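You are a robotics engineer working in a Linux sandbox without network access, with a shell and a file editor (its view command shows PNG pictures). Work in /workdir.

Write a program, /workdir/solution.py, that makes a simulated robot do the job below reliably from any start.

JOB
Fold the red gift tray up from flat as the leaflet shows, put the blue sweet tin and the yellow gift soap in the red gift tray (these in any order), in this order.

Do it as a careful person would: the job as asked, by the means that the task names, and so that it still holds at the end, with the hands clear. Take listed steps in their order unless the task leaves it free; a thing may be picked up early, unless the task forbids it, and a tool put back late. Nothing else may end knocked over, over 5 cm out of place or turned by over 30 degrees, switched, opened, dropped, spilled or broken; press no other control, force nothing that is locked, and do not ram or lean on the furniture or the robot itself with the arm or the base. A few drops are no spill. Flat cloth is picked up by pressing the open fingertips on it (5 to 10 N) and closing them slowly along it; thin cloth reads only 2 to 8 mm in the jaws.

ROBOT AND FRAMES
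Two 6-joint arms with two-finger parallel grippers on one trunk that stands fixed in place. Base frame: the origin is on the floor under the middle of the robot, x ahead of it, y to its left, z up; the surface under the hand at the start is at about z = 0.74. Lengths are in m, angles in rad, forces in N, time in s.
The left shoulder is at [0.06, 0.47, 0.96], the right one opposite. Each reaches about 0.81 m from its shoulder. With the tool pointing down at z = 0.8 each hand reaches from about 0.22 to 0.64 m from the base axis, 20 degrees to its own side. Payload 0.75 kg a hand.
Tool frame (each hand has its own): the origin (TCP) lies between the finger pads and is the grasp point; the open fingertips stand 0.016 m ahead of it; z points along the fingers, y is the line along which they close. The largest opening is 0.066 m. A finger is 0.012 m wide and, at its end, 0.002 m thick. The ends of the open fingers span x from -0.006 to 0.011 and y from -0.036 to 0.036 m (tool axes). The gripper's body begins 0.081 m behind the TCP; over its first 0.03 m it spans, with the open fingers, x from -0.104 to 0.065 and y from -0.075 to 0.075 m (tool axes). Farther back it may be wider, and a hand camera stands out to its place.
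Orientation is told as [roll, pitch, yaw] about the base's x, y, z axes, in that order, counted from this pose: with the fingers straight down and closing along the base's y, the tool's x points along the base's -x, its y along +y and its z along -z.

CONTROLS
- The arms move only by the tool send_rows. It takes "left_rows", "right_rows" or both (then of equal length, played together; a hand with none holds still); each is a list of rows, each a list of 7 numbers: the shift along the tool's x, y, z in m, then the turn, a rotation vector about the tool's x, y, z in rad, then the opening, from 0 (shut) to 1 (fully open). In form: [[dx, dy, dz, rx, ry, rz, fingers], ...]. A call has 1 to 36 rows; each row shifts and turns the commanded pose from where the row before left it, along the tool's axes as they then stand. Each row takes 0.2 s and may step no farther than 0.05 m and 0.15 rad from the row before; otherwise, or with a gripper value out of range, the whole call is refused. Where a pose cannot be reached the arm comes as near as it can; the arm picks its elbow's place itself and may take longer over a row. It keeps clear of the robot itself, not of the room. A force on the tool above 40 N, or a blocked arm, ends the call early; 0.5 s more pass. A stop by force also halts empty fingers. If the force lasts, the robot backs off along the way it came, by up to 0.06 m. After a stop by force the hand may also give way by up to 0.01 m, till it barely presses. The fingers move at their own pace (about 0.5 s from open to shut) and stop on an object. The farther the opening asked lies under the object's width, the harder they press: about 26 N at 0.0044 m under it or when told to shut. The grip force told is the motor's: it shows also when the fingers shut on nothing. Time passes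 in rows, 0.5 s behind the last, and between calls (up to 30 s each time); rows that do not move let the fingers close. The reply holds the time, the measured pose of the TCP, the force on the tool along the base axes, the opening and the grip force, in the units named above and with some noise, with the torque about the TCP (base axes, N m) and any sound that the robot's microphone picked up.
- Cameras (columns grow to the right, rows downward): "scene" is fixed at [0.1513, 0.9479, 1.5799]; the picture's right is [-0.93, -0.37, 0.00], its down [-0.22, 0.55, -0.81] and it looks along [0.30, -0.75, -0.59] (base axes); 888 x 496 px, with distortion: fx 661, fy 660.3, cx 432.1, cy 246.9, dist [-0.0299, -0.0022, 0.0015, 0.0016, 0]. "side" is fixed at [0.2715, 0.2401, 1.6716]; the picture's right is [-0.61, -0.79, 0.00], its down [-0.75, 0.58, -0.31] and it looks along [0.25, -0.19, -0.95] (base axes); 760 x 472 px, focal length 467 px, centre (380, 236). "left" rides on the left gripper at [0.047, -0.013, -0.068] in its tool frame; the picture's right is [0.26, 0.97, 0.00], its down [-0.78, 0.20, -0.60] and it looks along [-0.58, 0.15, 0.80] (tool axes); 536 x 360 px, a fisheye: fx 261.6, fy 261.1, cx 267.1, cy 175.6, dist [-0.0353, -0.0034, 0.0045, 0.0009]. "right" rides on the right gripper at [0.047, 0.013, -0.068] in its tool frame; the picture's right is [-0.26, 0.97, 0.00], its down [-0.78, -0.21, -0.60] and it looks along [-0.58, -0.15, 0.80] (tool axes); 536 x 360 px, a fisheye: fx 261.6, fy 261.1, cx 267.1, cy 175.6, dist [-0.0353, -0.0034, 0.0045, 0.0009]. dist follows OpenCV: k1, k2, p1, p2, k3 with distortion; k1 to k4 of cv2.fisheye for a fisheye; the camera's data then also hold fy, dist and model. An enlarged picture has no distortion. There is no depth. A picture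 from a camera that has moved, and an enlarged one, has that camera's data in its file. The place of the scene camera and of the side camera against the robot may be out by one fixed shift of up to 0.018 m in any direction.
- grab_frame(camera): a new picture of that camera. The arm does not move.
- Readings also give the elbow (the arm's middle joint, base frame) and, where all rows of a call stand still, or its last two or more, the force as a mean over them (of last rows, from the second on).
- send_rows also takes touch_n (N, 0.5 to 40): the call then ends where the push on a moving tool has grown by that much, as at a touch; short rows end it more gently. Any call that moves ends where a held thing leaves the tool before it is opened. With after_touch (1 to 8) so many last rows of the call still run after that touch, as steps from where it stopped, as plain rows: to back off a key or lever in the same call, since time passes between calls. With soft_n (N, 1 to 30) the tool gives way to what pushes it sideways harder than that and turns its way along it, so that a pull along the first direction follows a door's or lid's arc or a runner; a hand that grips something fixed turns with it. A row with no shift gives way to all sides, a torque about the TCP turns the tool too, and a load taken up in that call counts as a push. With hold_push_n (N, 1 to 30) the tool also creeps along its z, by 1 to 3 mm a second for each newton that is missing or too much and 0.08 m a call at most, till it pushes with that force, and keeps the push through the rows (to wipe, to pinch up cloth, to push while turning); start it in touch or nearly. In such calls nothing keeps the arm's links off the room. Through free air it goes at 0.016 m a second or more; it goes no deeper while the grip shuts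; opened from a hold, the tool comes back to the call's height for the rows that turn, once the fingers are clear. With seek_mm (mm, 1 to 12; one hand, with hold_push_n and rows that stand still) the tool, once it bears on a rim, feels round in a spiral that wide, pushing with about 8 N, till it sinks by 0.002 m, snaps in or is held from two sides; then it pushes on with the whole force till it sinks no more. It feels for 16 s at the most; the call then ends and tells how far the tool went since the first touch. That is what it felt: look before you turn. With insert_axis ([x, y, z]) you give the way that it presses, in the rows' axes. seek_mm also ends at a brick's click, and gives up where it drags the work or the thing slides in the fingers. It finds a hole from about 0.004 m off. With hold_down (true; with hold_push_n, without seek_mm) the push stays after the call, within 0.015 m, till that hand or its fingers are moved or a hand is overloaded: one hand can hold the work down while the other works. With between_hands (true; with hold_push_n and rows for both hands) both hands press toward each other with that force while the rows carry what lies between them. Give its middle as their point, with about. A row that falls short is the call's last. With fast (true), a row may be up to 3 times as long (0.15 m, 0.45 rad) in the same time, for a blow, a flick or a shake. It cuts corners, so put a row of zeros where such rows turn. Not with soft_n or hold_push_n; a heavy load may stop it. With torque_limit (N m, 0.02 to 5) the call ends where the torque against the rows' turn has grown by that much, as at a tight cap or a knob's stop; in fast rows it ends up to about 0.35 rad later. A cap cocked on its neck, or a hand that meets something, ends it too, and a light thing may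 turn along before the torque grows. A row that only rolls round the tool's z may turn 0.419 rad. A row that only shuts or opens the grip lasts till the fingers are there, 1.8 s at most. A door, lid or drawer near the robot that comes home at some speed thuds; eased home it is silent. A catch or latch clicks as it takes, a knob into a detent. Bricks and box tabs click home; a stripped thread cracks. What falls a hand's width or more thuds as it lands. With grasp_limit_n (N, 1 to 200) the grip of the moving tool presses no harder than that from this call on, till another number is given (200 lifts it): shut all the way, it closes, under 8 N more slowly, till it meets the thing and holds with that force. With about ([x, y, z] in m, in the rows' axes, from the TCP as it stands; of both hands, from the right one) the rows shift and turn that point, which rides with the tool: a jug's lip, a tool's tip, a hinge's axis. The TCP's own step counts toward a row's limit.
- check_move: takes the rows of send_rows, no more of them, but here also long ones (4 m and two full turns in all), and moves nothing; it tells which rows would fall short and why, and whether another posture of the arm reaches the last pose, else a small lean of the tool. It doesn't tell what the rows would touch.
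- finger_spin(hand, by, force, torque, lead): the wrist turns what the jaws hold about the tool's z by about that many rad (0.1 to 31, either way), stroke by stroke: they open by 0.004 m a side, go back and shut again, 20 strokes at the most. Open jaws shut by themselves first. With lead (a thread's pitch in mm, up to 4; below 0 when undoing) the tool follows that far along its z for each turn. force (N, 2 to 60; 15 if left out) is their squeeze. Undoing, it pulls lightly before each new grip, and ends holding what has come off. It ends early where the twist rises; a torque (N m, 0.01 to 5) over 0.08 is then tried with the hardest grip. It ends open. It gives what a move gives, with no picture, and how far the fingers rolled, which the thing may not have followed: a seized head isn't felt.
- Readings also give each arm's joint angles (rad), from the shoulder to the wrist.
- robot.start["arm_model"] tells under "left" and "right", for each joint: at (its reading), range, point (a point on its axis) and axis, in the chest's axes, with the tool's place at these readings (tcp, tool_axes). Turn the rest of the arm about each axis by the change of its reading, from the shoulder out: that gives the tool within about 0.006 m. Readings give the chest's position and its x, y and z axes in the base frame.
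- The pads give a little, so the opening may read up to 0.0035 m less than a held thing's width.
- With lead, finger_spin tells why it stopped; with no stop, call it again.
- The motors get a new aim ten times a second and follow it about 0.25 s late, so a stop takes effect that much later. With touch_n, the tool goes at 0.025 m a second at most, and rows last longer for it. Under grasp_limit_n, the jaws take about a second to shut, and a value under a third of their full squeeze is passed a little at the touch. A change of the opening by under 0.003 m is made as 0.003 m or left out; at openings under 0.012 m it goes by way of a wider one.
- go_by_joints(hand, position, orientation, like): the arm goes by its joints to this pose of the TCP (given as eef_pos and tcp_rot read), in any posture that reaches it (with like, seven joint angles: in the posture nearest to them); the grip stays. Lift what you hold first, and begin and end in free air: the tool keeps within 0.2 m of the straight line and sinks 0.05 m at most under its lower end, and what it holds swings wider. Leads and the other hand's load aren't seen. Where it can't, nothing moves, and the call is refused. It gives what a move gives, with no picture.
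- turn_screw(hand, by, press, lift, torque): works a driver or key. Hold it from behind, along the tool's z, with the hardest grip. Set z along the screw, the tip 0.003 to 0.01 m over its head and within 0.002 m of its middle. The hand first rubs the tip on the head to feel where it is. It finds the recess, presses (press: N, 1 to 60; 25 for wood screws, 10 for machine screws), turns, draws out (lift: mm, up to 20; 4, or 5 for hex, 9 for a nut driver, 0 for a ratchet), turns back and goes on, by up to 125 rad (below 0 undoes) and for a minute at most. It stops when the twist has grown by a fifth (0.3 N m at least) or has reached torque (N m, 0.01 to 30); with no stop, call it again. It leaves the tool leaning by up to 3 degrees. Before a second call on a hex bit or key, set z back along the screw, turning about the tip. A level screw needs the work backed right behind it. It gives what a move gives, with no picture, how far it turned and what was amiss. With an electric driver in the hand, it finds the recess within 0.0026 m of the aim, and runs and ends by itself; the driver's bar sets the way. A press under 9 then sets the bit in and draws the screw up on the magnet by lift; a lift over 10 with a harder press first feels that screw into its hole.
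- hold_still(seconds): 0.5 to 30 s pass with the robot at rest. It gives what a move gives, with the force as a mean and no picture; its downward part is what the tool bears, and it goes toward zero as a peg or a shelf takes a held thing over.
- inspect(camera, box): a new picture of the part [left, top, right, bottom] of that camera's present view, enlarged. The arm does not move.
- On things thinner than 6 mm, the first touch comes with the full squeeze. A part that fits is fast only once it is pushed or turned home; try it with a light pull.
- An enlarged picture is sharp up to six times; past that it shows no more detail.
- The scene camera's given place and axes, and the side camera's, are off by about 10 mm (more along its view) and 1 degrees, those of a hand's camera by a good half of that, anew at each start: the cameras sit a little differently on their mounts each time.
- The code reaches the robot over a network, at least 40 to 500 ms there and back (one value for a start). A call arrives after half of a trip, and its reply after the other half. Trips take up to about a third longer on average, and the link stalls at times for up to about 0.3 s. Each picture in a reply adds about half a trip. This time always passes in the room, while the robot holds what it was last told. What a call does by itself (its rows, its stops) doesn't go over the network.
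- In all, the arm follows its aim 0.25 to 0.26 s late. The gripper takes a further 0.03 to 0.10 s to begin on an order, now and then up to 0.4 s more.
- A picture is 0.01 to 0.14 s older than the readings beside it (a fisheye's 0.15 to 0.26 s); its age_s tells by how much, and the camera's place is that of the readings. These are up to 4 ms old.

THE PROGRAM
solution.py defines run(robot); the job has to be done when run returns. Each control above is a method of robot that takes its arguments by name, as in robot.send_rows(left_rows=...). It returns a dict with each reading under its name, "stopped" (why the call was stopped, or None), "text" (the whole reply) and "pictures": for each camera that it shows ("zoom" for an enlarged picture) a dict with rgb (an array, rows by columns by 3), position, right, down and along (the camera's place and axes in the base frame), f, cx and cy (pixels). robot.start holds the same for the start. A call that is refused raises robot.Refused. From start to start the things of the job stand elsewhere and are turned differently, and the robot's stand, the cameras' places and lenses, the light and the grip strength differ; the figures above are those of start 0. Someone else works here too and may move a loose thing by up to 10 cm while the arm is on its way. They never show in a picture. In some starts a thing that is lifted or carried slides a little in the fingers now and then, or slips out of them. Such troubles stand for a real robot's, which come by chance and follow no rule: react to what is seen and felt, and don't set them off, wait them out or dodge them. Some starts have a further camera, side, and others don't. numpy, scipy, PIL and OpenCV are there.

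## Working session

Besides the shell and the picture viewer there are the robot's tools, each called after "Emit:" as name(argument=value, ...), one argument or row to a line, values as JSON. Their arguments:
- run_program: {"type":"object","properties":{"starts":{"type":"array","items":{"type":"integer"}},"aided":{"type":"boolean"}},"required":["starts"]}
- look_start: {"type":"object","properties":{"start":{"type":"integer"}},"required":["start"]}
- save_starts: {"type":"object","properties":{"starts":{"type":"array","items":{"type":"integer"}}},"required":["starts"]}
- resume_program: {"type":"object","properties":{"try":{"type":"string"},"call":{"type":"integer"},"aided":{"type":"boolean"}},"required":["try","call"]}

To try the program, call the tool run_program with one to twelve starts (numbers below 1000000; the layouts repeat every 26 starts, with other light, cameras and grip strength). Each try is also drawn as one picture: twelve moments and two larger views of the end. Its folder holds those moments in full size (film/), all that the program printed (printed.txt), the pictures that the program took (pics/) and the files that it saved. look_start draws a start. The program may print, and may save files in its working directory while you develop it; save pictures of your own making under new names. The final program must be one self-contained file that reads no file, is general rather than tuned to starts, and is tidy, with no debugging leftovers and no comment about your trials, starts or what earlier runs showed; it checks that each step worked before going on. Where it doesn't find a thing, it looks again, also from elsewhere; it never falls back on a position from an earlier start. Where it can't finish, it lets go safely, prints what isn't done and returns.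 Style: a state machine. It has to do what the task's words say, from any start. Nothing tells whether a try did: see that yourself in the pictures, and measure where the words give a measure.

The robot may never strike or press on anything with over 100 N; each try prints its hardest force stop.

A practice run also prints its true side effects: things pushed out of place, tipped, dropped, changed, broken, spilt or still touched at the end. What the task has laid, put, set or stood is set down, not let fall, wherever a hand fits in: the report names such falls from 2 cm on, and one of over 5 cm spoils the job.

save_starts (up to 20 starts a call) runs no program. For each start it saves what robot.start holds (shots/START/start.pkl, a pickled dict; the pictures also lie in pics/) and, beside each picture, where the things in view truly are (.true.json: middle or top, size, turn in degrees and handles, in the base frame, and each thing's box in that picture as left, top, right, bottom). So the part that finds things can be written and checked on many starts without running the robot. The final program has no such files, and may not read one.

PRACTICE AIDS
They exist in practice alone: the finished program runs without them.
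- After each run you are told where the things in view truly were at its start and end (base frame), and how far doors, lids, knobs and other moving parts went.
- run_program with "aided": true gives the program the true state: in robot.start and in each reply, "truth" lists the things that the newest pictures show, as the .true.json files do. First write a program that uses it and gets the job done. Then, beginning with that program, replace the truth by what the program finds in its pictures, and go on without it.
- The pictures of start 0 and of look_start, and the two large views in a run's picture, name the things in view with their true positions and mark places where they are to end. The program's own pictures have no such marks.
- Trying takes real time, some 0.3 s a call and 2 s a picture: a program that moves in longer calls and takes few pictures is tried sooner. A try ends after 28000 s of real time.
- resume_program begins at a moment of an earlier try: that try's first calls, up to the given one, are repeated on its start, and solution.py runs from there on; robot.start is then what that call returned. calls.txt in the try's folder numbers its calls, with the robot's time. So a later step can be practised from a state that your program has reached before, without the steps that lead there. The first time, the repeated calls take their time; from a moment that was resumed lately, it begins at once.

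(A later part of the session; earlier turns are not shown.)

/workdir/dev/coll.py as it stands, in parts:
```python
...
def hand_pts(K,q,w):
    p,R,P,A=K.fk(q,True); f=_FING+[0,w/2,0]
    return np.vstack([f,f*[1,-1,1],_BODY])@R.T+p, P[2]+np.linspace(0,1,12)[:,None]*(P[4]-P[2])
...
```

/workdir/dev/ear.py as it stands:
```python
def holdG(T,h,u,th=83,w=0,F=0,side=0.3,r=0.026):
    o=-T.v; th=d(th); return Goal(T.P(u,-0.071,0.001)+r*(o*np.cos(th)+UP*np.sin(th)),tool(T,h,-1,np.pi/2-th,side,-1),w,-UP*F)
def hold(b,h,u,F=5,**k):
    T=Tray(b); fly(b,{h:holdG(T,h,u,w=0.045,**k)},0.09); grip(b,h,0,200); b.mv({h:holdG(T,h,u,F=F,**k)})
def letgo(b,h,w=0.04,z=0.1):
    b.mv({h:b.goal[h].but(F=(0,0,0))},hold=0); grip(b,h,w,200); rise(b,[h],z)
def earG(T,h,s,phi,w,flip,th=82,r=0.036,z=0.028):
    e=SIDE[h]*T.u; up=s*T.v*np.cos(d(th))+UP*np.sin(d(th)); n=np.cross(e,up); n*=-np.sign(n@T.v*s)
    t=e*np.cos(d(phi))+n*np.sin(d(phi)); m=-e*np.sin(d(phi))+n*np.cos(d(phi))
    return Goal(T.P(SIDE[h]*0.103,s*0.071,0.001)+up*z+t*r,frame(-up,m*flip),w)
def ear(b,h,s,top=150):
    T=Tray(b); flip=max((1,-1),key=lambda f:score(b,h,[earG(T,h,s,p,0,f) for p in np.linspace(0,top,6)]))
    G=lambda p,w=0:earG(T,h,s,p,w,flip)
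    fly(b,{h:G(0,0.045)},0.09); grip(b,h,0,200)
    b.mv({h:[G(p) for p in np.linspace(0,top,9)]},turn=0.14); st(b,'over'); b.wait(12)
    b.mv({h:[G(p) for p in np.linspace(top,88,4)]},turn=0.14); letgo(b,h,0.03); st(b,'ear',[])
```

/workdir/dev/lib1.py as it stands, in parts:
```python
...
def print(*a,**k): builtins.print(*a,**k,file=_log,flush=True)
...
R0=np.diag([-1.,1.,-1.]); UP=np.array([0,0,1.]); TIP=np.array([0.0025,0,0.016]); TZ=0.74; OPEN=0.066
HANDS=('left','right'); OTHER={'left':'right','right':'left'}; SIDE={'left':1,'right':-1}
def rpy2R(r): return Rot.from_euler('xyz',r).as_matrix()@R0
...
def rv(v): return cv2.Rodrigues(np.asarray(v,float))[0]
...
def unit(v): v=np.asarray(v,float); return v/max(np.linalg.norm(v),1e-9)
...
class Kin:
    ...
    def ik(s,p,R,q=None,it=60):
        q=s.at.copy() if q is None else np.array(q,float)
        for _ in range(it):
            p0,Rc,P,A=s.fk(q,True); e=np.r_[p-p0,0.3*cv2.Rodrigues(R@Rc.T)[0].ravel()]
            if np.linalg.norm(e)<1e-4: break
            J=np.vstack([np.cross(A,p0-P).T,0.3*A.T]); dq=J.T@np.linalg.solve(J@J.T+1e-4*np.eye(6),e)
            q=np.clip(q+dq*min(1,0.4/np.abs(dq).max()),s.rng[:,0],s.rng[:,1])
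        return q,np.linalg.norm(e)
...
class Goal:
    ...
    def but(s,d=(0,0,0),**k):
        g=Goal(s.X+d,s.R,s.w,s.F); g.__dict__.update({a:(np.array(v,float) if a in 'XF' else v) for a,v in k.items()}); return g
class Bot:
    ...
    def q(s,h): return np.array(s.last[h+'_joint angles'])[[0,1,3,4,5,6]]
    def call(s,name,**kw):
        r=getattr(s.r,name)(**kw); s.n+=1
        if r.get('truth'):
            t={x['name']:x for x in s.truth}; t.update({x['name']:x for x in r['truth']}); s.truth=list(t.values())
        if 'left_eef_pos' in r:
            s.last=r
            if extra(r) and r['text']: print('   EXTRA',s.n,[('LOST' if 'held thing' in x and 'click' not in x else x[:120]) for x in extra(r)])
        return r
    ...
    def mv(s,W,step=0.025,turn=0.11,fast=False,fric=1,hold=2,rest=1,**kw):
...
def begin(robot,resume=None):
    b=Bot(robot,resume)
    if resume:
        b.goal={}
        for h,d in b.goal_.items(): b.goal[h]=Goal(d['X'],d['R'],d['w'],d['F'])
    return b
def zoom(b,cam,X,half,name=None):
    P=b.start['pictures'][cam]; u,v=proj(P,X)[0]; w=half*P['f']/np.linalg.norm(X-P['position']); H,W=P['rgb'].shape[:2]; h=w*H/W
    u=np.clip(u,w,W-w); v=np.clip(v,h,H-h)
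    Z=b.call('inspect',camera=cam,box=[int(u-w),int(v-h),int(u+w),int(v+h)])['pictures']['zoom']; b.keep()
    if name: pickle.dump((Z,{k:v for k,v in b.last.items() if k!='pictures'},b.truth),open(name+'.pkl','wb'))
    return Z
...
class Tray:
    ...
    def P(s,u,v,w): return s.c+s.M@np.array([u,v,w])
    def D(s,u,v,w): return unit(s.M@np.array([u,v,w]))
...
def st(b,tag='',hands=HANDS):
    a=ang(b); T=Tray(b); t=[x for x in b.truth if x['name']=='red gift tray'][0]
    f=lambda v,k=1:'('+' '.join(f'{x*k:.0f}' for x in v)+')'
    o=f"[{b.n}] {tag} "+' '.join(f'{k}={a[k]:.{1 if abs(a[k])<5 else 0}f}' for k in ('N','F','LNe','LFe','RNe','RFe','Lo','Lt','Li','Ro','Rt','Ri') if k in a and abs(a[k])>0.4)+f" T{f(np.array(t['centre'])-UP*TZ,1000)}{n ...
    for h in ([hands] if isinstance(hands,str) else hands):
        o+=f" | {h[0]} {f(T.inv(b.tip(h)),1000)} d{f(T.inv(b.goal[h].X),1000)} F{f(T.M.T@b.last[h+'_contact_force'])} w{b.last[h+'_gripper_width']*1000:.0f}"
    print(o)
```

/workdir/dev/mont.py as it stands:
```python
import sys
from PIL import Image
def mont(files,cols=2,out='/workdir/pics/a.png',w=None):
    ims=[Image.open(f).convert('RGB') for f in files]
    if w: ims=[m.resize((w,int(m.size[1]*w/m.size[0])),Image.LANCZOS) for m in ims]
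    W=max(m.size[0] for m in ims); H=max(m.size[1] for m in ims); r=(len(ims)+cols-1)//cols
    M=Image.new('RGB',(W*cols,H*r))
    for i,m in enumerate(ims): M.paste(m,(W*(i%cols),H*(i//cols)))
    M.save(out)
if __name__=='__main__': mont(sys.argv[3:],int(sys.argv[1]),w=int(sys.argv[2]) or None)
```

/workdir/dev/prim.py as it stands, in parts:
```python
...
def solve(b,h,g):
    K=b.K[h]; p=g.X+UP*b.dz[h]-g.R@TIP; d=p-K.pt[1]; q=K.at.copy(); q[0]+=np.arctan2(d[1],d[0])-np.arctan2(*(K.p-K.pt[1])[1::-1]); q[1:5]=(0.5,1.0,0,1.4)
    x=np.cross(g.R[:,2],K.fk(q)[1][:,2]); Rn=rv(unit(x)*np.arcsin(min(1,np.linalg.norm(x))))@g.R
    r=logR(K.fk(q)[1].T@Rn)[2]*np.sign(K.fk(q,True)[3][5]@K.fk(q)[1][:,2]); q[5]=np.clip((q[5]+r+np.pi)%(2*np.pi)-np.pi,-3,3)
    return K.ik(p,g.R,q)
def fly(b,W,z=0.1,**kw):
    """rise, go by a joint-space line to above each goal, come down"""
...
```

```bash
cd /workdir; for r in $(ls -d runs/* | tail -4); do echo "## $r"; grep -v EXTRA $r/log.txt | cut -c1-330 | head -12; done
```

```text
## runs/051_start0
[4] got soap  T(483 43 1)-28/0 | r (-212 208 13) d(-212 208 12) F(-2 -1 0) w51
[0.531, -0.329, 0.756] 0
[12] dragged  T(442 7 1)-13/0
[29] slid:0.2/s3[w66 q0.6 1,0.1][w66 q0.4 -0,-0.0] a-0.00,0.06:0.7/s5[w65 q-0.9 -1,0.0][w66 q-0.8 -0,-0.3] shut:0.8/s5[w60 q0.9 -2,-0.3][w66 q-0.8 -0,-0.3] up:3.7/s6[w59 q-1.0 -0,2.4][w66 q-0.7 -1,-0.1] up:6.4/s6[w59 q-1.0 -1,5.0][w65 q-0.6 -2,-0.1] B:6.3/s6[w59 q-1.1 -1,5.0][w65 q-0.4 -2,-0.2] open:6.4/s7[w65 q-0.0 4,5.7][w65 q
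[30] 0.1:0.7/s14[w62 q-0.2 8,5.8][w40 q-0.5 -17,3.7]
[36] dragged N=0.7 T(434 2 1)-5/0
[53] slid:0.7/s3[w66 q0.5 -0,-0.1][w66 q0.4 1,0.1] a-0.00,0.06:1.4/s3[w66 q-1.0 -1,0.2][w64 q-0.7 -2,-0.5] shut:0.7/s4[w63 q1.0 -0,-0.3][w64 q-0.8 -1,-0.4] up:4.2/s4[w63 q-0.9 -1,2.7][w64 q-0.7 -1,-0.4] up:6.6/s4[w62 q-0.9 -2,5.2][w64 q-0.8 -1,-0.4] B:6.5/s5[w62 q-1.1 -1,5.3][w64 q-0.2 -1,-0.3] open:6.3/s5[w64 q-0.8 -0,5.4][w64 
[57] 0.1:13.2/s5[w64 q-0.6 -0,5.5][w63 q-0.8 -2,4.7] 0.2:20.1/s5[w64 q-0.5 -0,5.5][w63 q-0.8 -3,10.2] 0.35:30.6/s5[w64 q-0.5 -1,5.5][w62 q-0.7 -6,17.7] 0.5:41.0/s6[w64 q-0.5 0,5.4][w60 q-0.5 -10,25.1]
   CLOSE 13
[62] clamp N=44 RFe=0.9 Ro=1.0 T(443 1 2)-6/0 | l (-2 -89 22) d(-1 -92 19) F(1 2 -0) w1 | r (-89 -87 13) d(-84 -94 18) F(-5 -8 27) w62
[66] over N=127 RFe=0.9 Ro=0.5 T(392 48 1)-2/0 | l (-2 -53 26) d(0 -57 21) F(-2 2 8) w1
[70] down F=89 LNe=0.9 RNe=0.7 Ro=0.6 T(398 89 1)-2/0 | l (4 72 29) d(4 73 27) F(8 -8 3) w1
## runs/051_start1
[4] got soap  T(446 99 1)-38/0 | r (-215 294 13) d(-217 296 12) F(-7 -3 -0) w50
[0.529, -0.329, 0.756] 0
[14] dragged  T(419 5 1)-13/0
[32] slid:0.1/s6[w66 q0.2 11,0.1][w66 q0.1 8,-0.3] a-0.02,0.12:0.1/s6[w65 q-0.9 10,0.5][w66 q-0.7 8,0.8] shut:0.1/s6[w64 q1.1 10,-0.0][w66 q-1.1 8,0.8] up:2.3/s6[w52 q-0.8 1,2.7][w66 q-1.0 8,0.8] up:1.1/s6[w48 q-0.8 -4,4.1][w66 q-1.1 8,0.8] B:1.1/s6[w50 q-0.7 -2,4.9][w66 q-0.3 8,0.9] open:1.2/s8[w64 q-0.8 11,6.1][w66 q-0.7 9,0.8
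[33] 0.1:1.3/s8[w65 q-0.5 11,6.1][w57 q-0.6 -0,7.0]
[42] dragged N=1.1 RFe=0.5 T(419 0 1)-7/0
[61] slid:1.1/s1[w66 q0.9 6,-0.0][w66 q-0.8 9,0.2] a-0.04,0.12:1.2/s1[w66 q-0.9 -0,1.1][w66 q-1.2 9,0.8] shut:0.5/s1[w61 q0.8 -0,0.1][w66 q-1.3 9,0.7] up:4.1/s1[w60 q-0.9 -1,3.7][w66 q-1.2 9,0.7] up:6.6/s1[w60 q-1.0 -1,6.3][w66 q-1.2 9,0.7] B:6.8/s1[w60 q-0.9 -1,6.5][w66 q-0.4 9,0.7] open:0.3/s2[w64 q-0.7 3,7.2][w66 q-0.5 10,0.7
[62] 0.1:0.6/s2[w64 q-0.5 5,7.1][w57 q-0.5 -1,7.1]
[70] dragged N=0.6 RFe=0.6 T(421 -1 1)-5/0
[89] slid:0.6/s2[w66 q0.2 1,0.3][w66 q0.7 5,-0.0] a-0.04,0.04:1.4/s4[w66 q-0.8 1,1.5][w66 q-0.4 6,-0.6] shut:0.2/s4[w63 q0.9 0,0.2][w66 q-0.5 5,-0.6] up:4.3/s4[w62 q-0.9 -0,4.0][w66 q-0.5 5,-0.6] up:6.7/s4[w62 q-1.0 -0,6.3][w66 q-0.5 5,-0.6] B:7.0/s4[w62 q-1.0 -1,6.7][w62 q0.1 2,-0.5] open:0.2/s4[w64 q-0.7 1,7.2][w62 q0.0 2,-0.4
[93] 0.1:6.4/s4[w64 q-0.6 1,7.1][w60 q-0.8 -0,4.5] 0.2:13.1/s4[w64 q-0.6 1,7.1][w60 q-0.8 -1,10.5] 0.35:22.6/s5[w64 q-0.6 2,7.1][w59 q-0.7 -3,18.1] 0.5:32.2/s5[w64 q-0.6 1,7.3][w58 q-0.6 -7,25.8]
   CLOSE 16
## runs/051_start2
[4] got tin  T(494 -47 1)24/0 | l (458 200 10) d(460 201 12) F(1 0 -0) w53
[0.529, 0.389, 0.76] 0
[11] got soap  T(494 -47 1)24/0 | r (-114 -205 16) d(-114 -206 12) F(-1 -2 1) w50
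[0.531, -0.328, 0.756] 0
[20] dragged  T(436 -6 1)5/0
[37] slid:0.1/s0[w66 q1.1 7,0.2][w66 q0.8 4,-0.3] a-0.00,0.02:0.2/s1[w64 q-0.8 6,0.2][w66 q-0.8 1,-0.8] shut:0.3/s1[w63 q0.8 6,0.3][w66 q-0.9 1,-0.7] up:0.6/s1[w56 q-0.9 -2,2.2][w66 q-0.7 1,-0.7] up:2.9/s1[w56 q-1.0 -2,4.7][w66 q-0.7 0,-0.9] B:3.0/s2[w56 q-0.9 -1,4.8][w66 q-0.5 1,-0.8] open:1.2/s4[w64 q-0.5 7,5.2][w63 q-0.6 1,-0
[41] 0.1:7.9/s4[w64 q-0.4 7,5.3][w63 q-0.8 1,5.0] 0.2:14.6/s4[w64 q-0.4 7,5.2][w63 q-0.9 -1,11.0] 0.35:25.0/s4[w64 q-0.5 6,5.0][w62 q-0.8 -4,19.4] 0.5:34.9/s4[w64 q-0.5 6,5.2][w61 q-0.7 -9,26.8]
   CLOSE 18
   CLOSE 16
[46] clamp N=43 RNe=0.7 RFe=1.1 Ro=0.8 T(444 -4 1)5/0 | l (-1 -91 17) d(-2 -94 19) F(3 -0 0) w1 | r (-85 -89 15) d(-84 -98 17) F(3 5 4) w65
[50] over N=127 RFe=1.0 T(393 54 1)1/0 | l (-5 -53 26) d(-3 -58 21) F(9 -9 10) w1
[54] down F=90 LNe=1.0 RNe=1.2 Lo=0.7 Ro=0.7 T(400 83 1)2/0 | l (5 71 30) d(5 71 27) F(-7 7 12) w1
## runs/051_start3
[4] got tin  T(461 9 1)-25/0 | l (300 -36 13) d(303 -37 12) F(1 7 3) w53
[0.529, 0.389, 0.76] 0
[11] got soap  T(461 9 1)-25/0 | r (-348 76 13) d(-350 76 12) F(-1 -1 0) w51
[0.527, -0.33, 0.756] 0
[21] dragged  T(423 -2 1)-9/0
[36] slid:0.1/s3[w66 q0.7 2,-0.0][w66 q0.7 3,-0.2] a0.04,0.06:0.5/s6[w64 q-0.7 1,-0.9][w66 q-0.8 3,-1.0] shut:0.6/s6[w63 q0.8 1,-0.9][w66 q-0.9 3,-0.9] up:3.2/s6[w60 q-1.0 -1,1.4][w66 q-0.6 3,-0.9] up:6.1/s6[w60 q-0.9 -1,3.6][w65 q-0.6 2,-1.0] B:5.9/s7[w60 q-0.9 -0,3.8][w65 q-0.1 3,-1.0] open:5.7/s8[w64 q-0.3 4,4.1][w65 q-0.2 2,
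[40] 0.1:13.3/s8[w64 q-0.3 5,4.1][w64 q-0.9 1,4.3] 0.2:20.6/s8[w64 q-0.3 4,4.0][w64 q-0.9 -1,9.7] 0.35:31.2/s9[w65 q-0.2 5,3.8][w63 q-0.6 -4,16.5] 0.5:41.4/s9[w65 q-0.3 5,3.8][w61 q-0.6 -8,23.0]
   CLOSE 17
[45] clamp N=21 T(433 -1 1)-7/0 | l (1 -127 68) d(1 -126 70) F(8 -1 3) w0 | r (-89 -89 11) d(-89 -88 11) F(-9 -12 28) w63
[49] over N=17 T(449 -20 9)-10/7 | l (52 -126 7) d(49 -124 21) F(-4 8 -2) w0
[53] down N=17 T(449 -20 1)-11/0 | l (114 -4 14) d(112 1 27) F(-6 12 -1) w0
[55] turned N=17 T(449 -20 1)-11/0
```

```bash
cd /workdir; for r in runs/051_start0 runs/051_start2; do echo "## $r"; grep -v -E 'LOST|CLOSE' $r/log.txt | cut -c1-250 | tail -n +13 | grep -v slid; done; for r in runs/051_start1 runs/051_start3; do echo "## $r"; grep -E 'EXTRA|clamp|Error' $r/log.txt | grep -v LOST| cut -c1-250; done
```

```text
## runs/051_start0
[72] turned F=75 LNe=0.9 RNe=0.7 Ro=0.6 T(398 88 1)-2/0
[77] dragged F=74 RNe=0.5 T(431 13 1)-2/0
[98] 0.1:12.7/s4[w64 q-0.6 -0,5.6][w65 q-0.9 -2,4.8] 0.2:19.5/s4[w64 q-0.7 -0,5.5][w64 q-0.8 -4,10.2] 0.35:30.1/s4[w64 q-0.6 -1,5.4][w63 q-0.7 -7,18.1] 0.5:40.5/s5[w64 q-0.6 0,5.5][w62 q-0.5 -10,25.3]
   EXTRA 100 ["left hand out of reach, approached as far as the arm can: row 26 (row 26: the arm would meet the robot's body; short by "]
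[103] clamp N=41 F=74 RNe=0.5 T(437 14 1)-3/0 | l (-0 -87 17) d(-1 -90 19) F(5 0 4) w2 | r (-91 -85 13) d(-91 -85 13) F(-9 -12 27) w62
[107] over N=127 F=74 RNe=0.5 T(394 45 1)-3/0 | l (-0 -55 22) d(2 -59 21) F(0 2 12) w1
[111] walls N=76 F=74 RNe=0.5 T(392 46 1)-3/0
[115] moved N=82 F=74 RNe=0.5 T(380 -4 1)-2/0 | l (80 -73 21) d(77 -72 27) F(-0 1 7) w1
[118] over N=82 F=74 RNe=137 T(365 -18 2)-5/0 | l (81 -73 22) d(88 -62 27) F(-12 -2 1) w1 | r (-61 -36 10) d(-59 -40 31) F(16 2 -2) w3
[123] ear N=82 F=74 RNe=82 T(376 -8 1)-3/0
[126] over N=80 F=75 RNe=82 RFe=144 T(379 -9 1)-4/0 | l (80 -74 21) d(79 -74 27) F(-4 5 1) w1 | r (-67 45 11) d(-70 55 31) F(-3 -14 4) w2
[131] ear N=82 F=75 RNe=82 RFe=84 T(381 -6 1)-2/0
[142] over N=80 F=75 LNe=147 RNe=20 RFe=84 T(390 -11 1)-6/0 | l (75 -55 26) d(72 -57 31) F(5 -2 0) w1 | r (-87 -75 4) d(-76 -79 27) F(-1 -2 10) w1
[147] ear N=85 F=75 LNe=88 RNe=12 RFe=84 T(389 -10 1)-5/0
[150] over N=85 F=80 LNe=88 LFe=146 RNe=12 RFe=84 T(389 -11 1)-6/0 | l (75 55 25) d(74 56 31) F(-9 13 8) w1 | r (-87 -73 4) d(-76 -78 27) F(1 0 7) w1
[155] ear N=85 F=76 LNe=88 LFe=87 RNe=12 RFe=84 T(389 -11 1)-6/0
[160] lifted flap(188 27) N=76 F=75 LNe=88 LFe=87 RNe=15 RFe=84 T(399 -19 22)-10/15 | l (211 -44 23) d(211 -44 23) F(5 -8 22) w64 | r (-88 -72 40) d(-74 -77 69) F(-2 -1 -2) w1
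   EXTRA 161 ['stopped in row 3 (left hand): the force on the tool passed its limit at 49 N (the readings are from after the stop); the']
[162] lowered flap(188 11) N=87 F=75 LNe=88 LFe=87 RNe=15 RFe=84 Ro=1.1 T(392 -14 7)-10/3 | l (206 -36 24) d(206 -35 24) F(-1 1 2) w65 | r (-89 -74 12) d(-77 -69 27) F(0 -0 -1) w1
[163] 45 N=87 F=75 LNe=88 LFe=87 RNe=17 RFe=84 Lo=31 Lt=8 Li=7 Ro=0.9 T(394 -17 6)-11/3 | l (147 -7 76) d(143 -5 82) F(0 5 -3) w66
[164] 88 N=87 F=75 LNe=89 LFe=87 RNe=17 RFe=84 Lo=81 Lt=4.8 Li=4.1 Ro=0.9 T(394 -17 7)-11/3 | l (91 -5 104) d(88 -4 106) F(-0 1 -0) w66
[166] free N=87 F=75 LNe=88 LFe=87 RNe=16 RFe=84 Lo=45 Lt=1.4 Li=1.4 Ro=0.9 T(393 -16 7)-11/3
[170] V115 N=87 F=75 LNe=90 LFe=91 RNe=16 RFe=84 Lo=90 Lt=10 Li=9 Ro=0.9 T(393 -16 7)-11/3 | l (113 2 64) d(109 0 64) F(0 -1 0) w66
[172] V165 N=87 F=79 LNe=98 LFe=104 RNe=16 RFe=84 Lo=91 Lt=64 Li=13 Ro=0.9 T(393 -16 5)-11/3 | l (90 1 44) d(87 -0 45) F(-0 7 -1) w61
[175] V230 N=88 F=86 LNe=90 LFe=90 RNe=15 RFe=84 Lo=89 Lt=101 Li=42 Ro=0.7 T(392 -16 5)-10/3 | l (96 4 27) d(94 3 25) F(1 -1 1) w25
[176] deep tab(u81.7 z3.12) g1.2 N=88 F=86 LNe=90 LFe=90 RNe=16 RFe=84 Lo=89 Lt=101 Li=58 Ro=0.7 T(392 -16 7)-11/2 | l (97 2 11) d(93 1 12) F(4 -6 -1) w27
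[182] G3 tab(u101.5 z1.27) g4.9 N=87 F=84 LNe=90 LFe=90 RNe=16 RFe=84 Lo=90 Lt=74 Li=106 Ro=0.7 T(392 -16 5)-11/3 | l (106 2 10) d(104 1 13) F(1 -1 -1) w7
[184] F tab(u101.5 z0.67) g17.3 N=88 F=85 LNe=90 LFe=90 RNe=16 RFe=84 Lo=90 Lt=82 Li=99 Ro=0.7 T(392 -16 5)-11/2 | l (105 1 5) d(104 1 9) F(4 -5 9) w6
[187] off tab(u100.3 z0.75) g0.1 N=88 F=85 LNe=90 LFe=90 RNe=16 RFe=84 Lo=90 Lt=82 Li=98 Ro=0.6 T(392 -16 5)-11/2 | l (106 3 98) d(104 1 100) F(-6 7 -2) w30
[199] lifted flap(-188 42) N=85 F=85 LNe=90 LFe=90 RNe=32 RFe=84 Lo=90 Lt=82 Li=97 T(395 -21 38)-15/2 | l (69 -72 70) d(69 -75 69) F(-5 6 -2) w1 | r (-205 -25 23) d(-205 -25 23) F(-8 -6 12) w65
   EXTRA 200 ['stopped in row 3 (right hand): the force on the tool passed its limit at 50 N (the readings are from after the stop); th']
[201] lowered flap(-188 1) N=90 F=85 LNe=90 LFe=90 RNe=32 RFe=84 Lo=90 Lt=82 Li=97 T(390 -15 1)-16/0 | l (66 -71 32) d(63 -69 27) F(7 -8 21) w1 | r (-205 -13 23) d(-205 -13 23) F(3 1 -0) w66
[202] 45 N=89 F=85 LNe=90 LFe=90 RNe=32 RFe=84 Lo=90 Lt=82 Li=97 T(390 -15 1)-16/0 | r (-143 -1 81) d(-140 -0 82) F(1 -1 -1) w66
[203] 88 N=89 F=85 LNe=90 LFe=90 RNe=32 RFe=84 Lo=90 Lt=82 Li=97 T(390 -16 1)-16/0 | r (-88 -1 102) d(-84 -0 106) F(-2 -1 -2) w66
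[205] free N=88 F=85 LNe=90 LFe=90 RNe=32 RFe=84 Lo=90 Lt=82 Li=97 T(391 -16 1)-16/0
y", line 435, in job
    enter(b,B,A); raise_end(b,B); roll2(b,B); park(b,B)
                                  ~~~~~^^^^^
  File "solution.py", line 394, in roll2
    fly(b,{B:V(ao,ai,0.04)},0.09)
    ~~~^^^^^^^^^^^^^^^^^^^^^^^^^^
  File "solution.py", line 241, in fly
    if e>1e-3: raise RuntimeError(f'NO POSE {h} {top.X} {q1}')
               ^^^^^^^^^^^^^^^^^^^^^^^^^^^^^^^^^^^^^^^^^^^^^^^
RuntimeError: NO POSE right [ 0.3282 -0.2352  0.83  ] [ 0.9139  1.2217  1.0723 -2.008   2.1991  3.0543]

## runs/051_start2
[61] dragged F=74 LNe=0.5 RNe=0.6 T(430 6 1)-0/0
[83] 0.1:11.7/s11[w64 q-0.5 12,6.7][w62 q-0.9 -0,4.9] 0.2:18.5/s11[w64 q-0.5 12,6.6][w62 q-0.8 -2,10.6] 0.35:28.2/s11[w64 q-0.5 11,6.6][w61 q-0.8 -5,18.5] 0.5:38.3/s12[w64 q-0.5 12,6.5][w60 q-0.6 -9,25.8]
   EXTRA 88 ["right hand out of reach, approached as far as the arm can: row 1 (row 1: the arm can't take that pose from this posture;"]
[88] clamp N=43 F=74 LNe=0.5 RNe=0.6 Ro=0.9 Rt=0.8 T(446 8 2)1/1 | l (1 -90 19) d(-0 -93 19) F(-0 1 0) w1 | r (-85 -91 15) d(-84 -100 16) F(4 4 5) w65
[92] over N=127 F=74 LNe=0.5 Rt=0.8 T(392 52 1)1/0 | l (-4 -53 26) d(-1 -57 21) F(13 -12 10) w1
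[96] walls N=75 F=74 LNe=0.5 Rt=0.8 T(393 52 1)1/0
[100] moved N=82 F=74 LNe=0.5 Rt=0.8 T(389 2 1)1/0 | l (76 -74 26) d(74 -77 27) F(-2 3 6) w1
[103] over N=81 F=74 LNe=0.5 RNe=149 Lo=1.5 Rt=0.8 T(382 -6 4)1/2 | l (77 -73 27) d(82 -70 27) F(-7 -1 2) w1 | r (-59 -56 36) d(-64 -50 31) F(10 1 -4) w1
[108] ear N=82 F=74 LNe=0.5 RNe=88 Lo=0.9 Rt=0.8 T(384 -2 2)-0/1
[111] over N=85 F=73 LNe=0.5 RNe=88 RFe=146 Lo=0.9 Rt=0.8 T(382 -4 5)-2/3 | l (76 -74 27) d(76 -74 27) F(-2 1 4) w1 | r (-64 54 39) d(-68 61 31) F(7 2 0) w2
[116] ear N=82 F=75 LNe=0.5 RNe=88 RFe=84 Lo=0.7 Rt=0.8 T(384 -2 1)-0/0
[127] over N=82 F=75 LNe=147 RNe=35 RFe=84 Ro=0.8 Rt=0.7 T(387 -1 1)-1/0 | l (75 -58 31) d(71 -62 31) F(2 1 2) w1 | r (-79 -75 28) d(-76 -75 27) F(-4 -1 4) w1
[132] ear N=80 F=75 LNe=87 RNe=38 RFe=84 Ro=0.8 Rt=0.7 T(387 -1 1)-0/0
[135] over N=80 F=82 LNe=87 LFe=150 RNe=39 RFe=84 Ro=0.8 Rt=0.7 T(388 -1 1)-1/0 | l (75 57 32) d(73 55 31) F(-7 10 6) w1 | r (-78 -76 28) d(-76 -76 27) F(-2 2 1) w1
[140] ear N=80 F=76 LNe=87 LFe=90 RNe=38 RFe=84 Ro=0.8 Rt=0.7 T(387 0 1)-0/0
[145] lifted flap(188 30) N=68 F=75 LNe=87 LFe=90 RNe=38 RFe=84 Lo=0.6 Ro=0.8 Rt=0.7 T(381 1 25)1/18 | l (209 -27 23) d(209 -26 23) F(9 -6 14) w65 | r (-80 -70 72) d(-75 -67 69) F(5 5 -1) w1
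   EXTRA 146 ['stopped in row 3 (left hand): the force on the tool passed its limit at 47 N (the readings are from after the stop); the']
[147] lowered flap(188 2) N=89 F=75 LNe=87 LFe=90 RNe=56 RFe=84 Lo=0.9 Ro=0.7 Rt=0.7 T(383 -1 1)1/0 | l (209 -26 24) d(208 -27 23) F(-1 2 -1) w66 | r (-78 -72 27) d(-73 -69 27) F(-4 -1 16) w1
[148] 45 N=89 F=75 LNe=87 LFe=89 RNe=57 RFe=84 Ro=0.7 Rt=0.7 T(389 -6 1)-1/0 | l (148 -13 79) d(145 -11 82) F(1 -1 -2) w66
[149] 88 N=89 F=75 LNe=87 LFe=89 RNe=57 RFe=84 Ro=0.7 Rt=0.7 T(389 -5 1)-1/0 | l (92 -11 104) d(89 -9 106) F(-0 1 -1) w66
[151] free N=88 F=75 LNe=87 LFe=89 RNe=57 RFe=84 Ro=0.7 Rt=0.7 T(388 -4 1)-1/0
ution.py", line 435, in job
    enter(b,B,A); raise_end(b,B); roll2(b,B); park(b,B)
                                  ~~~~~^^^^^
  File "solution.py", line 394, in roll2
    fly(b,{B:V(ao,ai,0.04)},0.09)
    ~~~^^^^^^^^^^^^^^^^^^^^^^^^^^
  File "solution.py", line 241, in fly
    if e>1e-3: raise RuntimeError(f'NO POSE {h} {top.X} {q1}')
               ^^^^^^^^^^^^^^^^^^^^^^^^^^^^^^^^^^^^^^^^^^^^^^^
RuntimeError: NO POSE left [0.392 0.224 0.83 ] [ 0.8443  1.2217  1.0286 -2.1831  2.1991  3.0543]

## runs/051_start1
   EXTRA 17 ['stopped in row 6 (left hand): the force on the tool passed its limit at 40 N (the readings are from after the stop); the']
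   EXTRA 95 ["left hand out of reach, approached as far as the arm can: row 26 (row 26: the arm would meet the robot's body; short by "]
   EXTRA 96 ["left hand out of reach, approached as far as the arm can: row 1 (row 1: the arm would meet the robot's body; short by 0."]
[98] clamp N=14 RFe=0.6 T(429 0 1)-6/0 | l (-0 -129 79) d(1 -130 79) F(3 1 7) w0 | r (-88 -92 16) d(-88 -90 14) F(-5 -5 2) w65
   EXTRA 101 ["left hand out of reach, approached as far as the arm can: row 1 (row 1: the arm would meet the robot's body; short by 0."]
   EXTRA 117 ['stopped in row 7 (left hand): the force on the tool passed its limit at 40 N (the readings are from after the stop); the']
   EXTRA 138 ["left hand out of reach, approached as far as the arm can: row 26 (row 26: the arm would meet the robot's body; short by "]
   EXTRA 139 ["left hand out of reach, approached as far as the arm can: row 1 (row 1: the arm would meet the robot's body; short by 0."]
[141] clamp N=22 Lo=0.5 T(432 -2 1)-5/0 | l (-3 -128 75) d(-1 -128 75) F(5 -1 5) w0 | r (-90 -96 15) d(-91 -95 12) F(-5 -10 31) w62
   EXTRA 144 ["left hand out of reach, approached as far as the arm can: row 1 (row 1: the arm would meet the robot's body; short by 0."]
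    if e>1e-3: raise RuntimeError(f'IK FAIL {h} {X} {q} {e}')
RuntimeError: IK FAIL right [ 0.4715 -0.0642  0.7725] [0.743  1.2217 0.4144 0.0838 1.6159 1.5747] 0.0012401692575790128
## runs/051_start3
   EXTRA 42 ["left hand out of reach, approached as far as the arm can: row 26 (row 26: the arm would meet the robot's body; short by "]
   EXTRA 43 ["left hand out of reach, approached as far as the arm can: row 1 (row 1: the arm would meet the robot's body; short by 0."]
[45] clamp N=21 T(433 -1 1)-7/0 | l (1 -127 68) d(1 -126 70) F(8 -1 3) w0 | r (-89 -89 11) d(-89 -88 11) F(-9 -12 28) w63
   EXTRA 48 ["left hand out of reach, approached as far as the arm can: row 1 (row 1: the arm would meet the robot's body; short by 0."]
   EXTRA 63 ['stopped in row 6 (left hand): the force on the tool passed its limit at 40 N (the readings are from after the stop); the']
   EXTRA 82 ["left hand out of reach, approached as far as the arm can: row 26 (row 26: the arm would meet the robot's body; short by "]
   EXTRA 83 ["left hand out of reach, approached as far as the arm can: row 1 (row 1: the arm would meet the robot's body; short by 0."]
[85] clamp N=45 T(429 -3 1)-6/0 | l (-2 -127 74) d(-1 -127 75) F(7 -2 3) w0 | r (-93 -84 12) d(-94 -83 10) F(-12 -14 27) w63
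   EXTRA 88 ["left hand out of reach, approached as far as the arm can: row 1 (row 1: the arm would meet the robot's body; short by 0."]
    if e>1e-3: raise RuntimeError(f'IK FAIL {h} {X} {q} {e}')
RuntimeError: IK FAIL right [ 0.4733 -0.0605  0.7704] [0.7456 1.2217 0.3235 0.0844 1.6575 1.6899] 0.03409515064207637
```

```bash
cd /workdir/dev; cat > an1.py <<'EOF'
import pickle,numpy as np,sys
from lib1 import *
import builtins; print=builtins.print
for run in sys.argv[1:]:
    d='/workdir/runs/'+run; S=pickle.load(open(d+'/states.pkl','rb')); st0=pickle.load(open(d+'/start.pkl','rb')); K={h:Kin(st0,h) for h in HANDS}
    for h in HANDS:
        E=[];prev=None;P=[]
        for n in sorted(S):
            s=pickle.loads(S[n]); g=s['goal_'][h]; q=np.array(s['last'][h+'_joint angles'])[[0,1,3,4,5,6]]
            if prev is not None and np.allclose(prev,g['X']): continue
            prev=g['X']
            if g['X'][2]>0.815 and not g['F'].any() and not s['last']['stopped']:
                p=np.array(s['last'][h+'_eef_pos']); R=rpy2R(s['last'][h+'_tcp_rot'])
                E.append(K[h].ik(p,R,q)[0]-s['qd'][h]); P.append(p+R@TIP-g['X']-UP*s['dz'][h])
        E=np.array(E)*1000; P=np.array(P)*1000
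        print(run,h,len(E),'q med',np.median(E,0).round(0),'sd',E.std(0).round(0),'pos med',np.median(P,0).round(0),'sd',P.std(0).round(0),'dz',[round(x*1000) for x in sorted({round(pickle.loads(S[n])['dz'][h],3) for n in S})])
EOF
python an1.py 051_start0 051_start1 051_start2 051_start3 038_start4; python - <<'EOF'
import pickle
s=pickle.load(open('/workdir/shots/0/start.pkl','rb'))
for k,v in s['arm_model']['left'].items(): print(k,v)
EOF
python mont.py 5 380 $(for i in 1 2 3 5 6 7 8 9 10 11 12 13 14 15 16; do ls /workdir/shots/$i/pics/*scene.png; done)
```

```text
051_start0 left 19 q med [ 0.  4.  2. -2. -4. -2.] sd [ 3. 11.  6.  5.  5.  5.] pos med [-1.  1. -3.] sd [1. 2. 5.] dz [0, 1, 2, 3]
051_start0 right 15 q med [ -1.   5.   7.  -5.  -4. -10.] sd [ 8. 24. 10. 12. 21.  9.] pos med [-1. -2. -3.] sd [ 3.  5. 12.] dz [-5, -4, -3, -1, 0]
051_start1 left 16 q med [ 0.  0.  2.  0. -2.  0.] sd [ 1. 10.  7.  5.  5.  5.] pos med [-1.  1. -2.] sd [1. 1. 5.] dz [0, 2, 5]
051_start1 right 13 q med [-1.  6.  2.  0.  0. -4.] sd [ 5. 18.  7. 16. 14.  9.] pos med [ 0. -1. -2.] sd [2. 5. 9.] dz [-6, -1, 0, 1]
051_start2 left 15 q med [ 1. -1.  5.  1.  0. -2.] sd [ 3.  8.  8.  7.  4. 12.] pos med [-1.  0. -2.] sd [1. 2. 3.] dz [0, 1, 2, 3]
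051_start2 right 10 q med [-18. -32.  83.  34. -84. -59.] sd [35. 38. 69. 43. 73. 61.] pos med [-3. -6. -3.] sd [2. 6. 9.] dz [0, 1, 2, 3, 4]
051_start3 left 9 q med [-0.  6.  5.  4. -4. -3.] sd [1. 7. 6. 5. 5. 4.] pos med [-2.  0. -4.] sd [1. 1. 4.] dz [-1, 0, 1]
051_start3 right 9 q med [-1.  0.  1. -8. -0.  0.] sd [ 5. 20.  6.  9. 15.  5.] pos med [ 0. -2. -0.] sd [2. 3. 8.] dz [-3, -1, 0]
038_start4 left 5 q med [-1.  6.  1. -9.  2. -1.] sd [3. 3. 2. 1. 2. 3.] pos med [ 0.  3. -4.] sd [1. 1. 3.] dz [0, 3, 5, 10]
038_start4 right 6 q med [ 2. -1.  4. -7. -5.  2.] sd [2. 3. 5. 4. 4. 3.] pos med [-0. -1. -1.] sd [0. 1. 1.] dz [0, 1]
at [0.87912, 0.14521, 0.00017, 1.37078, 0.00122, 1.63642, 0.8779]
range [[-3.05433, 3.05433], [-1.81514, 1.22173], [0.0, 0.0], [0.03491, 3.10669], [-3.05433, 3.05433], [-1.8326, 2.19911], [-3.05433, 3.05433]]
point [[0.06, 0.47, -0.048], [0.06, 0.47, 0.0], [0.06, 0.47, 0.0], [0.1253, 0.3912, 0.2882], [0.2526, 0.2374, 0.2992], [0.3163, 0.1605, 0.3047], [0.3155, 0.1613, 0.1999]]
axis [[0.0, 0.0, -1.0], [0.7702, 0.6378, 0.0], [0.0, 0.0, 0.0], [0.7702, 0.6378, 0.0], [-0.6369, 0.769, -0.0548], [0.7702, 0.6378, -0.0012], [0.0079, -0.0076, 0.9999]]
slides [False, False, False, False, False, False, False]
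tcp [0.3148, 0.162, 0.1049]
tool_axes [[-1.0, 0.0006, 0.0071], [0.0006, 1.0, 0.0076], [-0.0071, 0.0076, -0.9999]]
```

View /workdir/pics/a.png

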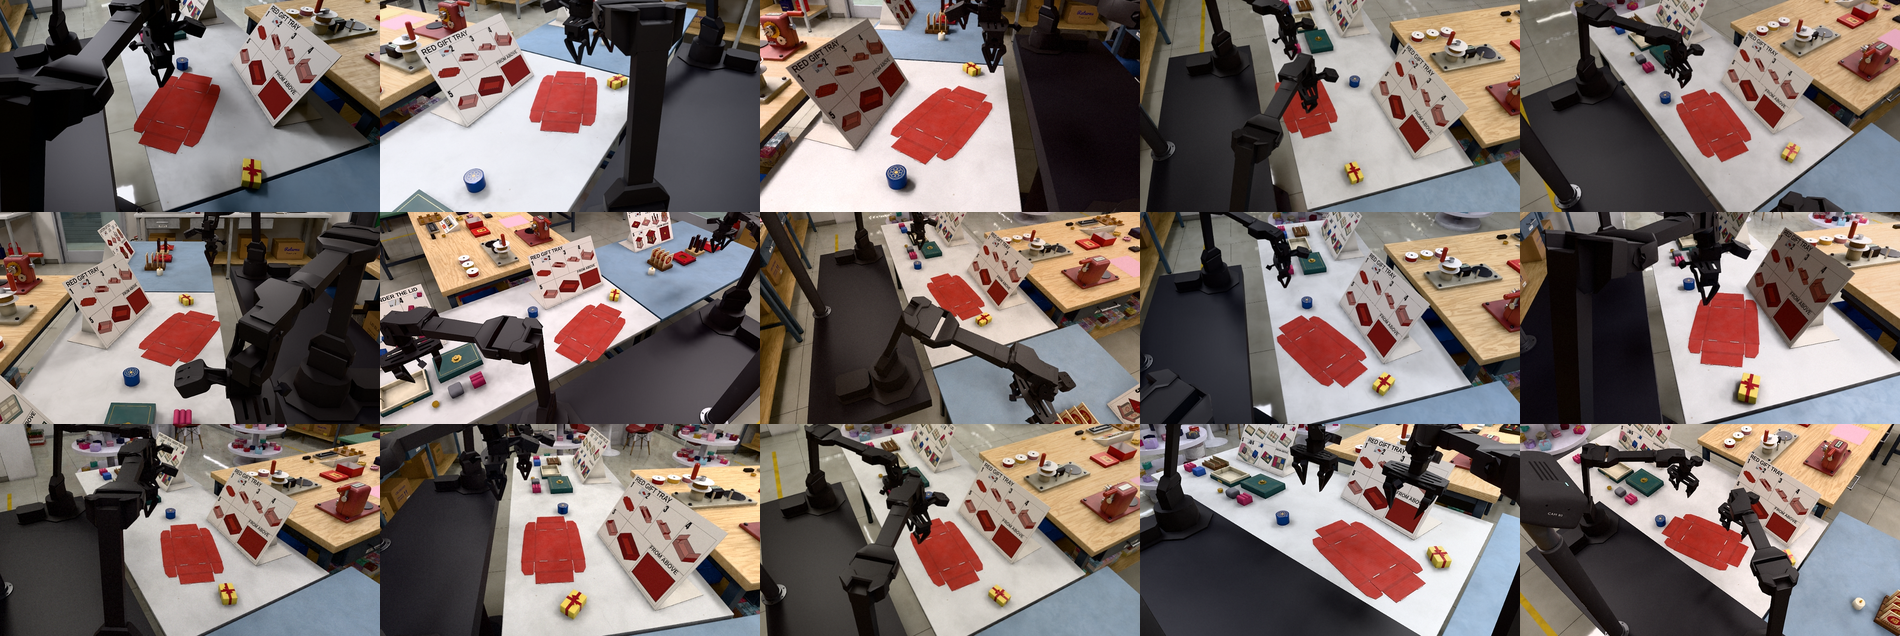

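```bash
cd /workdir/runs; for r in 051_start*; do stat -c '%n %y' $r/start.pkl $r/log.txt $r/film.png | cut -c1-50; done; cd ../dev; cat > an2.py <<'EOF'
import pickle,numpy as np,sys
from lib1 import *
import builtins; print=builtins.print
run,h=sys.argv[1:3]
d='/workdir/runs/'+run; S=pickle.load(open(d+'/states.pkl','rb')); st0=pickle.load(open(d+'/start.pkl','rb')); K=Kin(st0,h)
prev=None; qp=None
for n in sorted(S):
    s=pickle.loads(S[n]); g=s['goal_'][h]; q=np.array(s['last'][h+'_joint angles'])[[0,1,3,4,5,6]]
    if prev is not None and np.allclose(prev,g['X']): continue
    prev=g['X']
    if g['X'][2]>0.765 and not g['F'].any() and not s['last']['stopped'] and g['w']>0.02:
        p=np.array(s['last'][h+'_eef_pos']); R=rpy2R(s['last'][h+'_tcp_rot'])
        print(n,g['X'].round(2),'e',((K.ik(p,R,q)[0]-s['qd'][h])*1000).round(0),'dq',((s['qd'][h]-qp)*1000).round(0) if qp is not None else '',((p+R@TIP-g['X']-UP*s['dz'][h])*1000).round(0), np.round(s['last'][h+'_contact_force']))
    qp=s['qd'][h]
EOF
python an2.py 051_start0 right
```

```text
051_start0/start.pkl 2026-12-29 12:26:20.270541875
051_start0/log.txt 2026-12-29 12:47:50.866246183 +
051_start0/film.png 1970-01-01 00:00:00.000000000 
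051_start1/start.pkl 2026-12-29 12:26:21.202304100
051_start1/log.txt 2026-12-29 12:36:55.686275606 +
051_start1/film.png 1970-01-01 00:00:00.000000000 
051_start2/start.pkl 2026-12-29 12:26:20.162304147
051_start2/log.txt 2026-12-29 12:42:13.154261349 +
051_start2/film.png 1970-01-01 00:00:00.000000000 
051_start3/start.pkl 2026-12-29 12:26:18.954386157
051_start3/log.txt 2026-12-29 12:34:31.606282077 +
051_start3/film.png 1970-01-01 00:00:00.000000000 
1 [ 0.57 -0.24  0.8 ] e [-3.  6. -8.  8.  4. -5.] dq  [ 1.  0. -1.] [7. 4. 0.]
7 [ 0.53 -0.33  0.84] e [ -1.   9.   3.  14.   0. -10.] dq [   0. -150.  -53.   -0.  203.    0.] [-3.  2. -5.] [-3. -1. -2.]
31 [ 0.35 -0.06  0.84] e [ 2.  2. 10. -6. -4. -2.] dq [ -30. -157.  -58.   -5.  216.  -20.] [-1. -2. -4.] [ 1.  1. -2.]
63 [ 0.35 -0.1   0.81] e [-3.  3.  4. -4. -1. -5.] dq [ -39. -148.   87.  -16.   70.  -13.] [ 0. -3. -3.] [ 0. -0. -2.]
104 [ 0.35 -0.09  0.81] e [-15.  57.  19. -21. -34. -22.] dq [ -24. -159.   93.  -10.   69.   -2.] [  2. -14. -34.] [ 7.  6. -2.]
116 [ 0.3  -0.14  0.77] e [-23.  50.  25. -31. -52.   3.] dq [ 574.  469.  -82. -192. -449. -817.] [  4. -15. -24.] [0. 1. 2.]
123 [ 0.34 -0.11  0.84] e [-19.  49.  35. -16. -49. -13.] dq [   0. -128.  -42.   22.  167.  -34.] [  3. -14. -31.] [ 0.  2. -1.]
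124 [ 0.44 -0.15  0.77] e [-15.  42.   9. -12. -26.  -9.] dq [-321.  374. -422.  243.  226. 1111.] [  1. -12. -24.] [-10.  -7.   4.]
131 [ 0.41 -0.11  0.84] e [-16.  52.  26. -15. -37. -15.] dq [  -0. -102.  -48.   -5.  149.   16.] [  2. -13. -34.] [-2. -2. -3.]
137 [ 0.3  -0.08  0.77] e [-22.  47.  15.   5. -38. -35.] dq [ 553.  491.  -67.  144. -740. 2016.] [  4. -13. -23.] [ 0. -2.  8.]
191 [ 0.31 -0.08  0.84] e [-1. -1.  8. -5. -4.  1.] dq [   0. -160.  -37.  -69.  192.   82.] [-0. -2. -2.] [-1. -1. -3.]
197 [ 0.32 -0.21  0.78] e [ 0.  4.  0.  4. 10. -2.] dq [    5.   384.   475.  1964.  -478. -1643.] [-1.  1.  0.] [-0.  0. -3.]
202 [ 0.35 -0.15  0.82] e [-1. -4.  7. -7. -6. -2.] dq [ 142. -137. -172. -231. -171.  466.] [-1. -2. -1.] [-1.  1. -1.]
203 [ 0.37 -0.1   0.85] e [ -1.  -1.   6. -27.  -6.  17.] dq [ 102.   23. -179. -223.  -79.  339.] [-2. -4. -4.] [-2. -1. -2.]
205 [ 0.33 -0.21  0.85] e [ -4.  -3.   9.   2.   4. -10.] dq [-264. -215.  342.   17.  161. -260.] [-2. -2. -1.] [-2. -1. -2.]
```

```bash
cd /workdir/dev; cat > c1.py <<'EOF'
def run(robot):
    b=begin(robot); T=Tray(b); rng=np.random.default_rng(1); D=[]
    def pic(cam,tag):
        r=b.call('grab_frame',camera=cam); D.append((tag,cam,r['pictures'][cam],{k:v for k,v in b.last.items() if k not in('pictures','truth')},b.cmd.get(cam)))
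    fly(b,{h:Goal([0.33,SIDE[h]*0.36,0.95],R0,OPEN) for h in HANDS})
    for cam in ('scene','side'):
        if cam in b.start['pictures']: D.append(('zoom',cam,zoom(b,cam,T.c,0.33),None,None))
    for h in HANDS:
        P=b.start['pictures'][h]; p,R=np.array(b.start[h+'_eef_pos']),rpy2R(b.start[h+'_tcp_rot']); al=R.T@P['along']; cp=R.T@(P['position']-p)
        for w in (0,0.03,OPEN): b.mv({h:b.goal[h].but(w=w)},hold=4); pic(h,'fing')
        G=[]
        while len(G)<16:
            X=np.array([rng.uniform(0.3,0.52),SIDE[h]*rng.uniform(-0.08,0.25),rng.uniform(0.81,0.92)]); l=rng.normal(0,0.35,2)
            R=rv([*l,0])@rv(UP*rng.uniform(-3,3))@R0; g=Goal(X,R,OPEN); q,e=solve(b,h,g)
            c=X-R@TIP+R@cp; body=hand_pts(b.K[h],q,OPEN)[0]
            if e>1e-3 or np.linalg.norm(l)>0.8 or abs(q[5])>2.9 or unit(T.c-c)@(R@al)<0.9 or body[:,0].max()>0.585 or body[:,0].min()<0.22 or body[:,2].min()<0.795: continue
            G.append((q[5],g))
        for _,g in sorted(G,key=lambda x:x[0]): fly(b,{h:g},0.12); pic(h,'cal')
        fly(b,{h:Goal([0.33,SIDE[h]*0.36,0.95],R0,OPEN)},0.15)
    pickle.dump(D,open('cal.pkl','wb')); st(b,'end',[])
EOF
cat lib1.py coll.py prim.py wall.py ear.py end.py c1.py > ../solution.py; time python mock.py | tail -3
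```

```text
[81] end  T(444 -26 1)5/0

real	0m4.618s
user	0m4.507s
sys	0m0.103s
```

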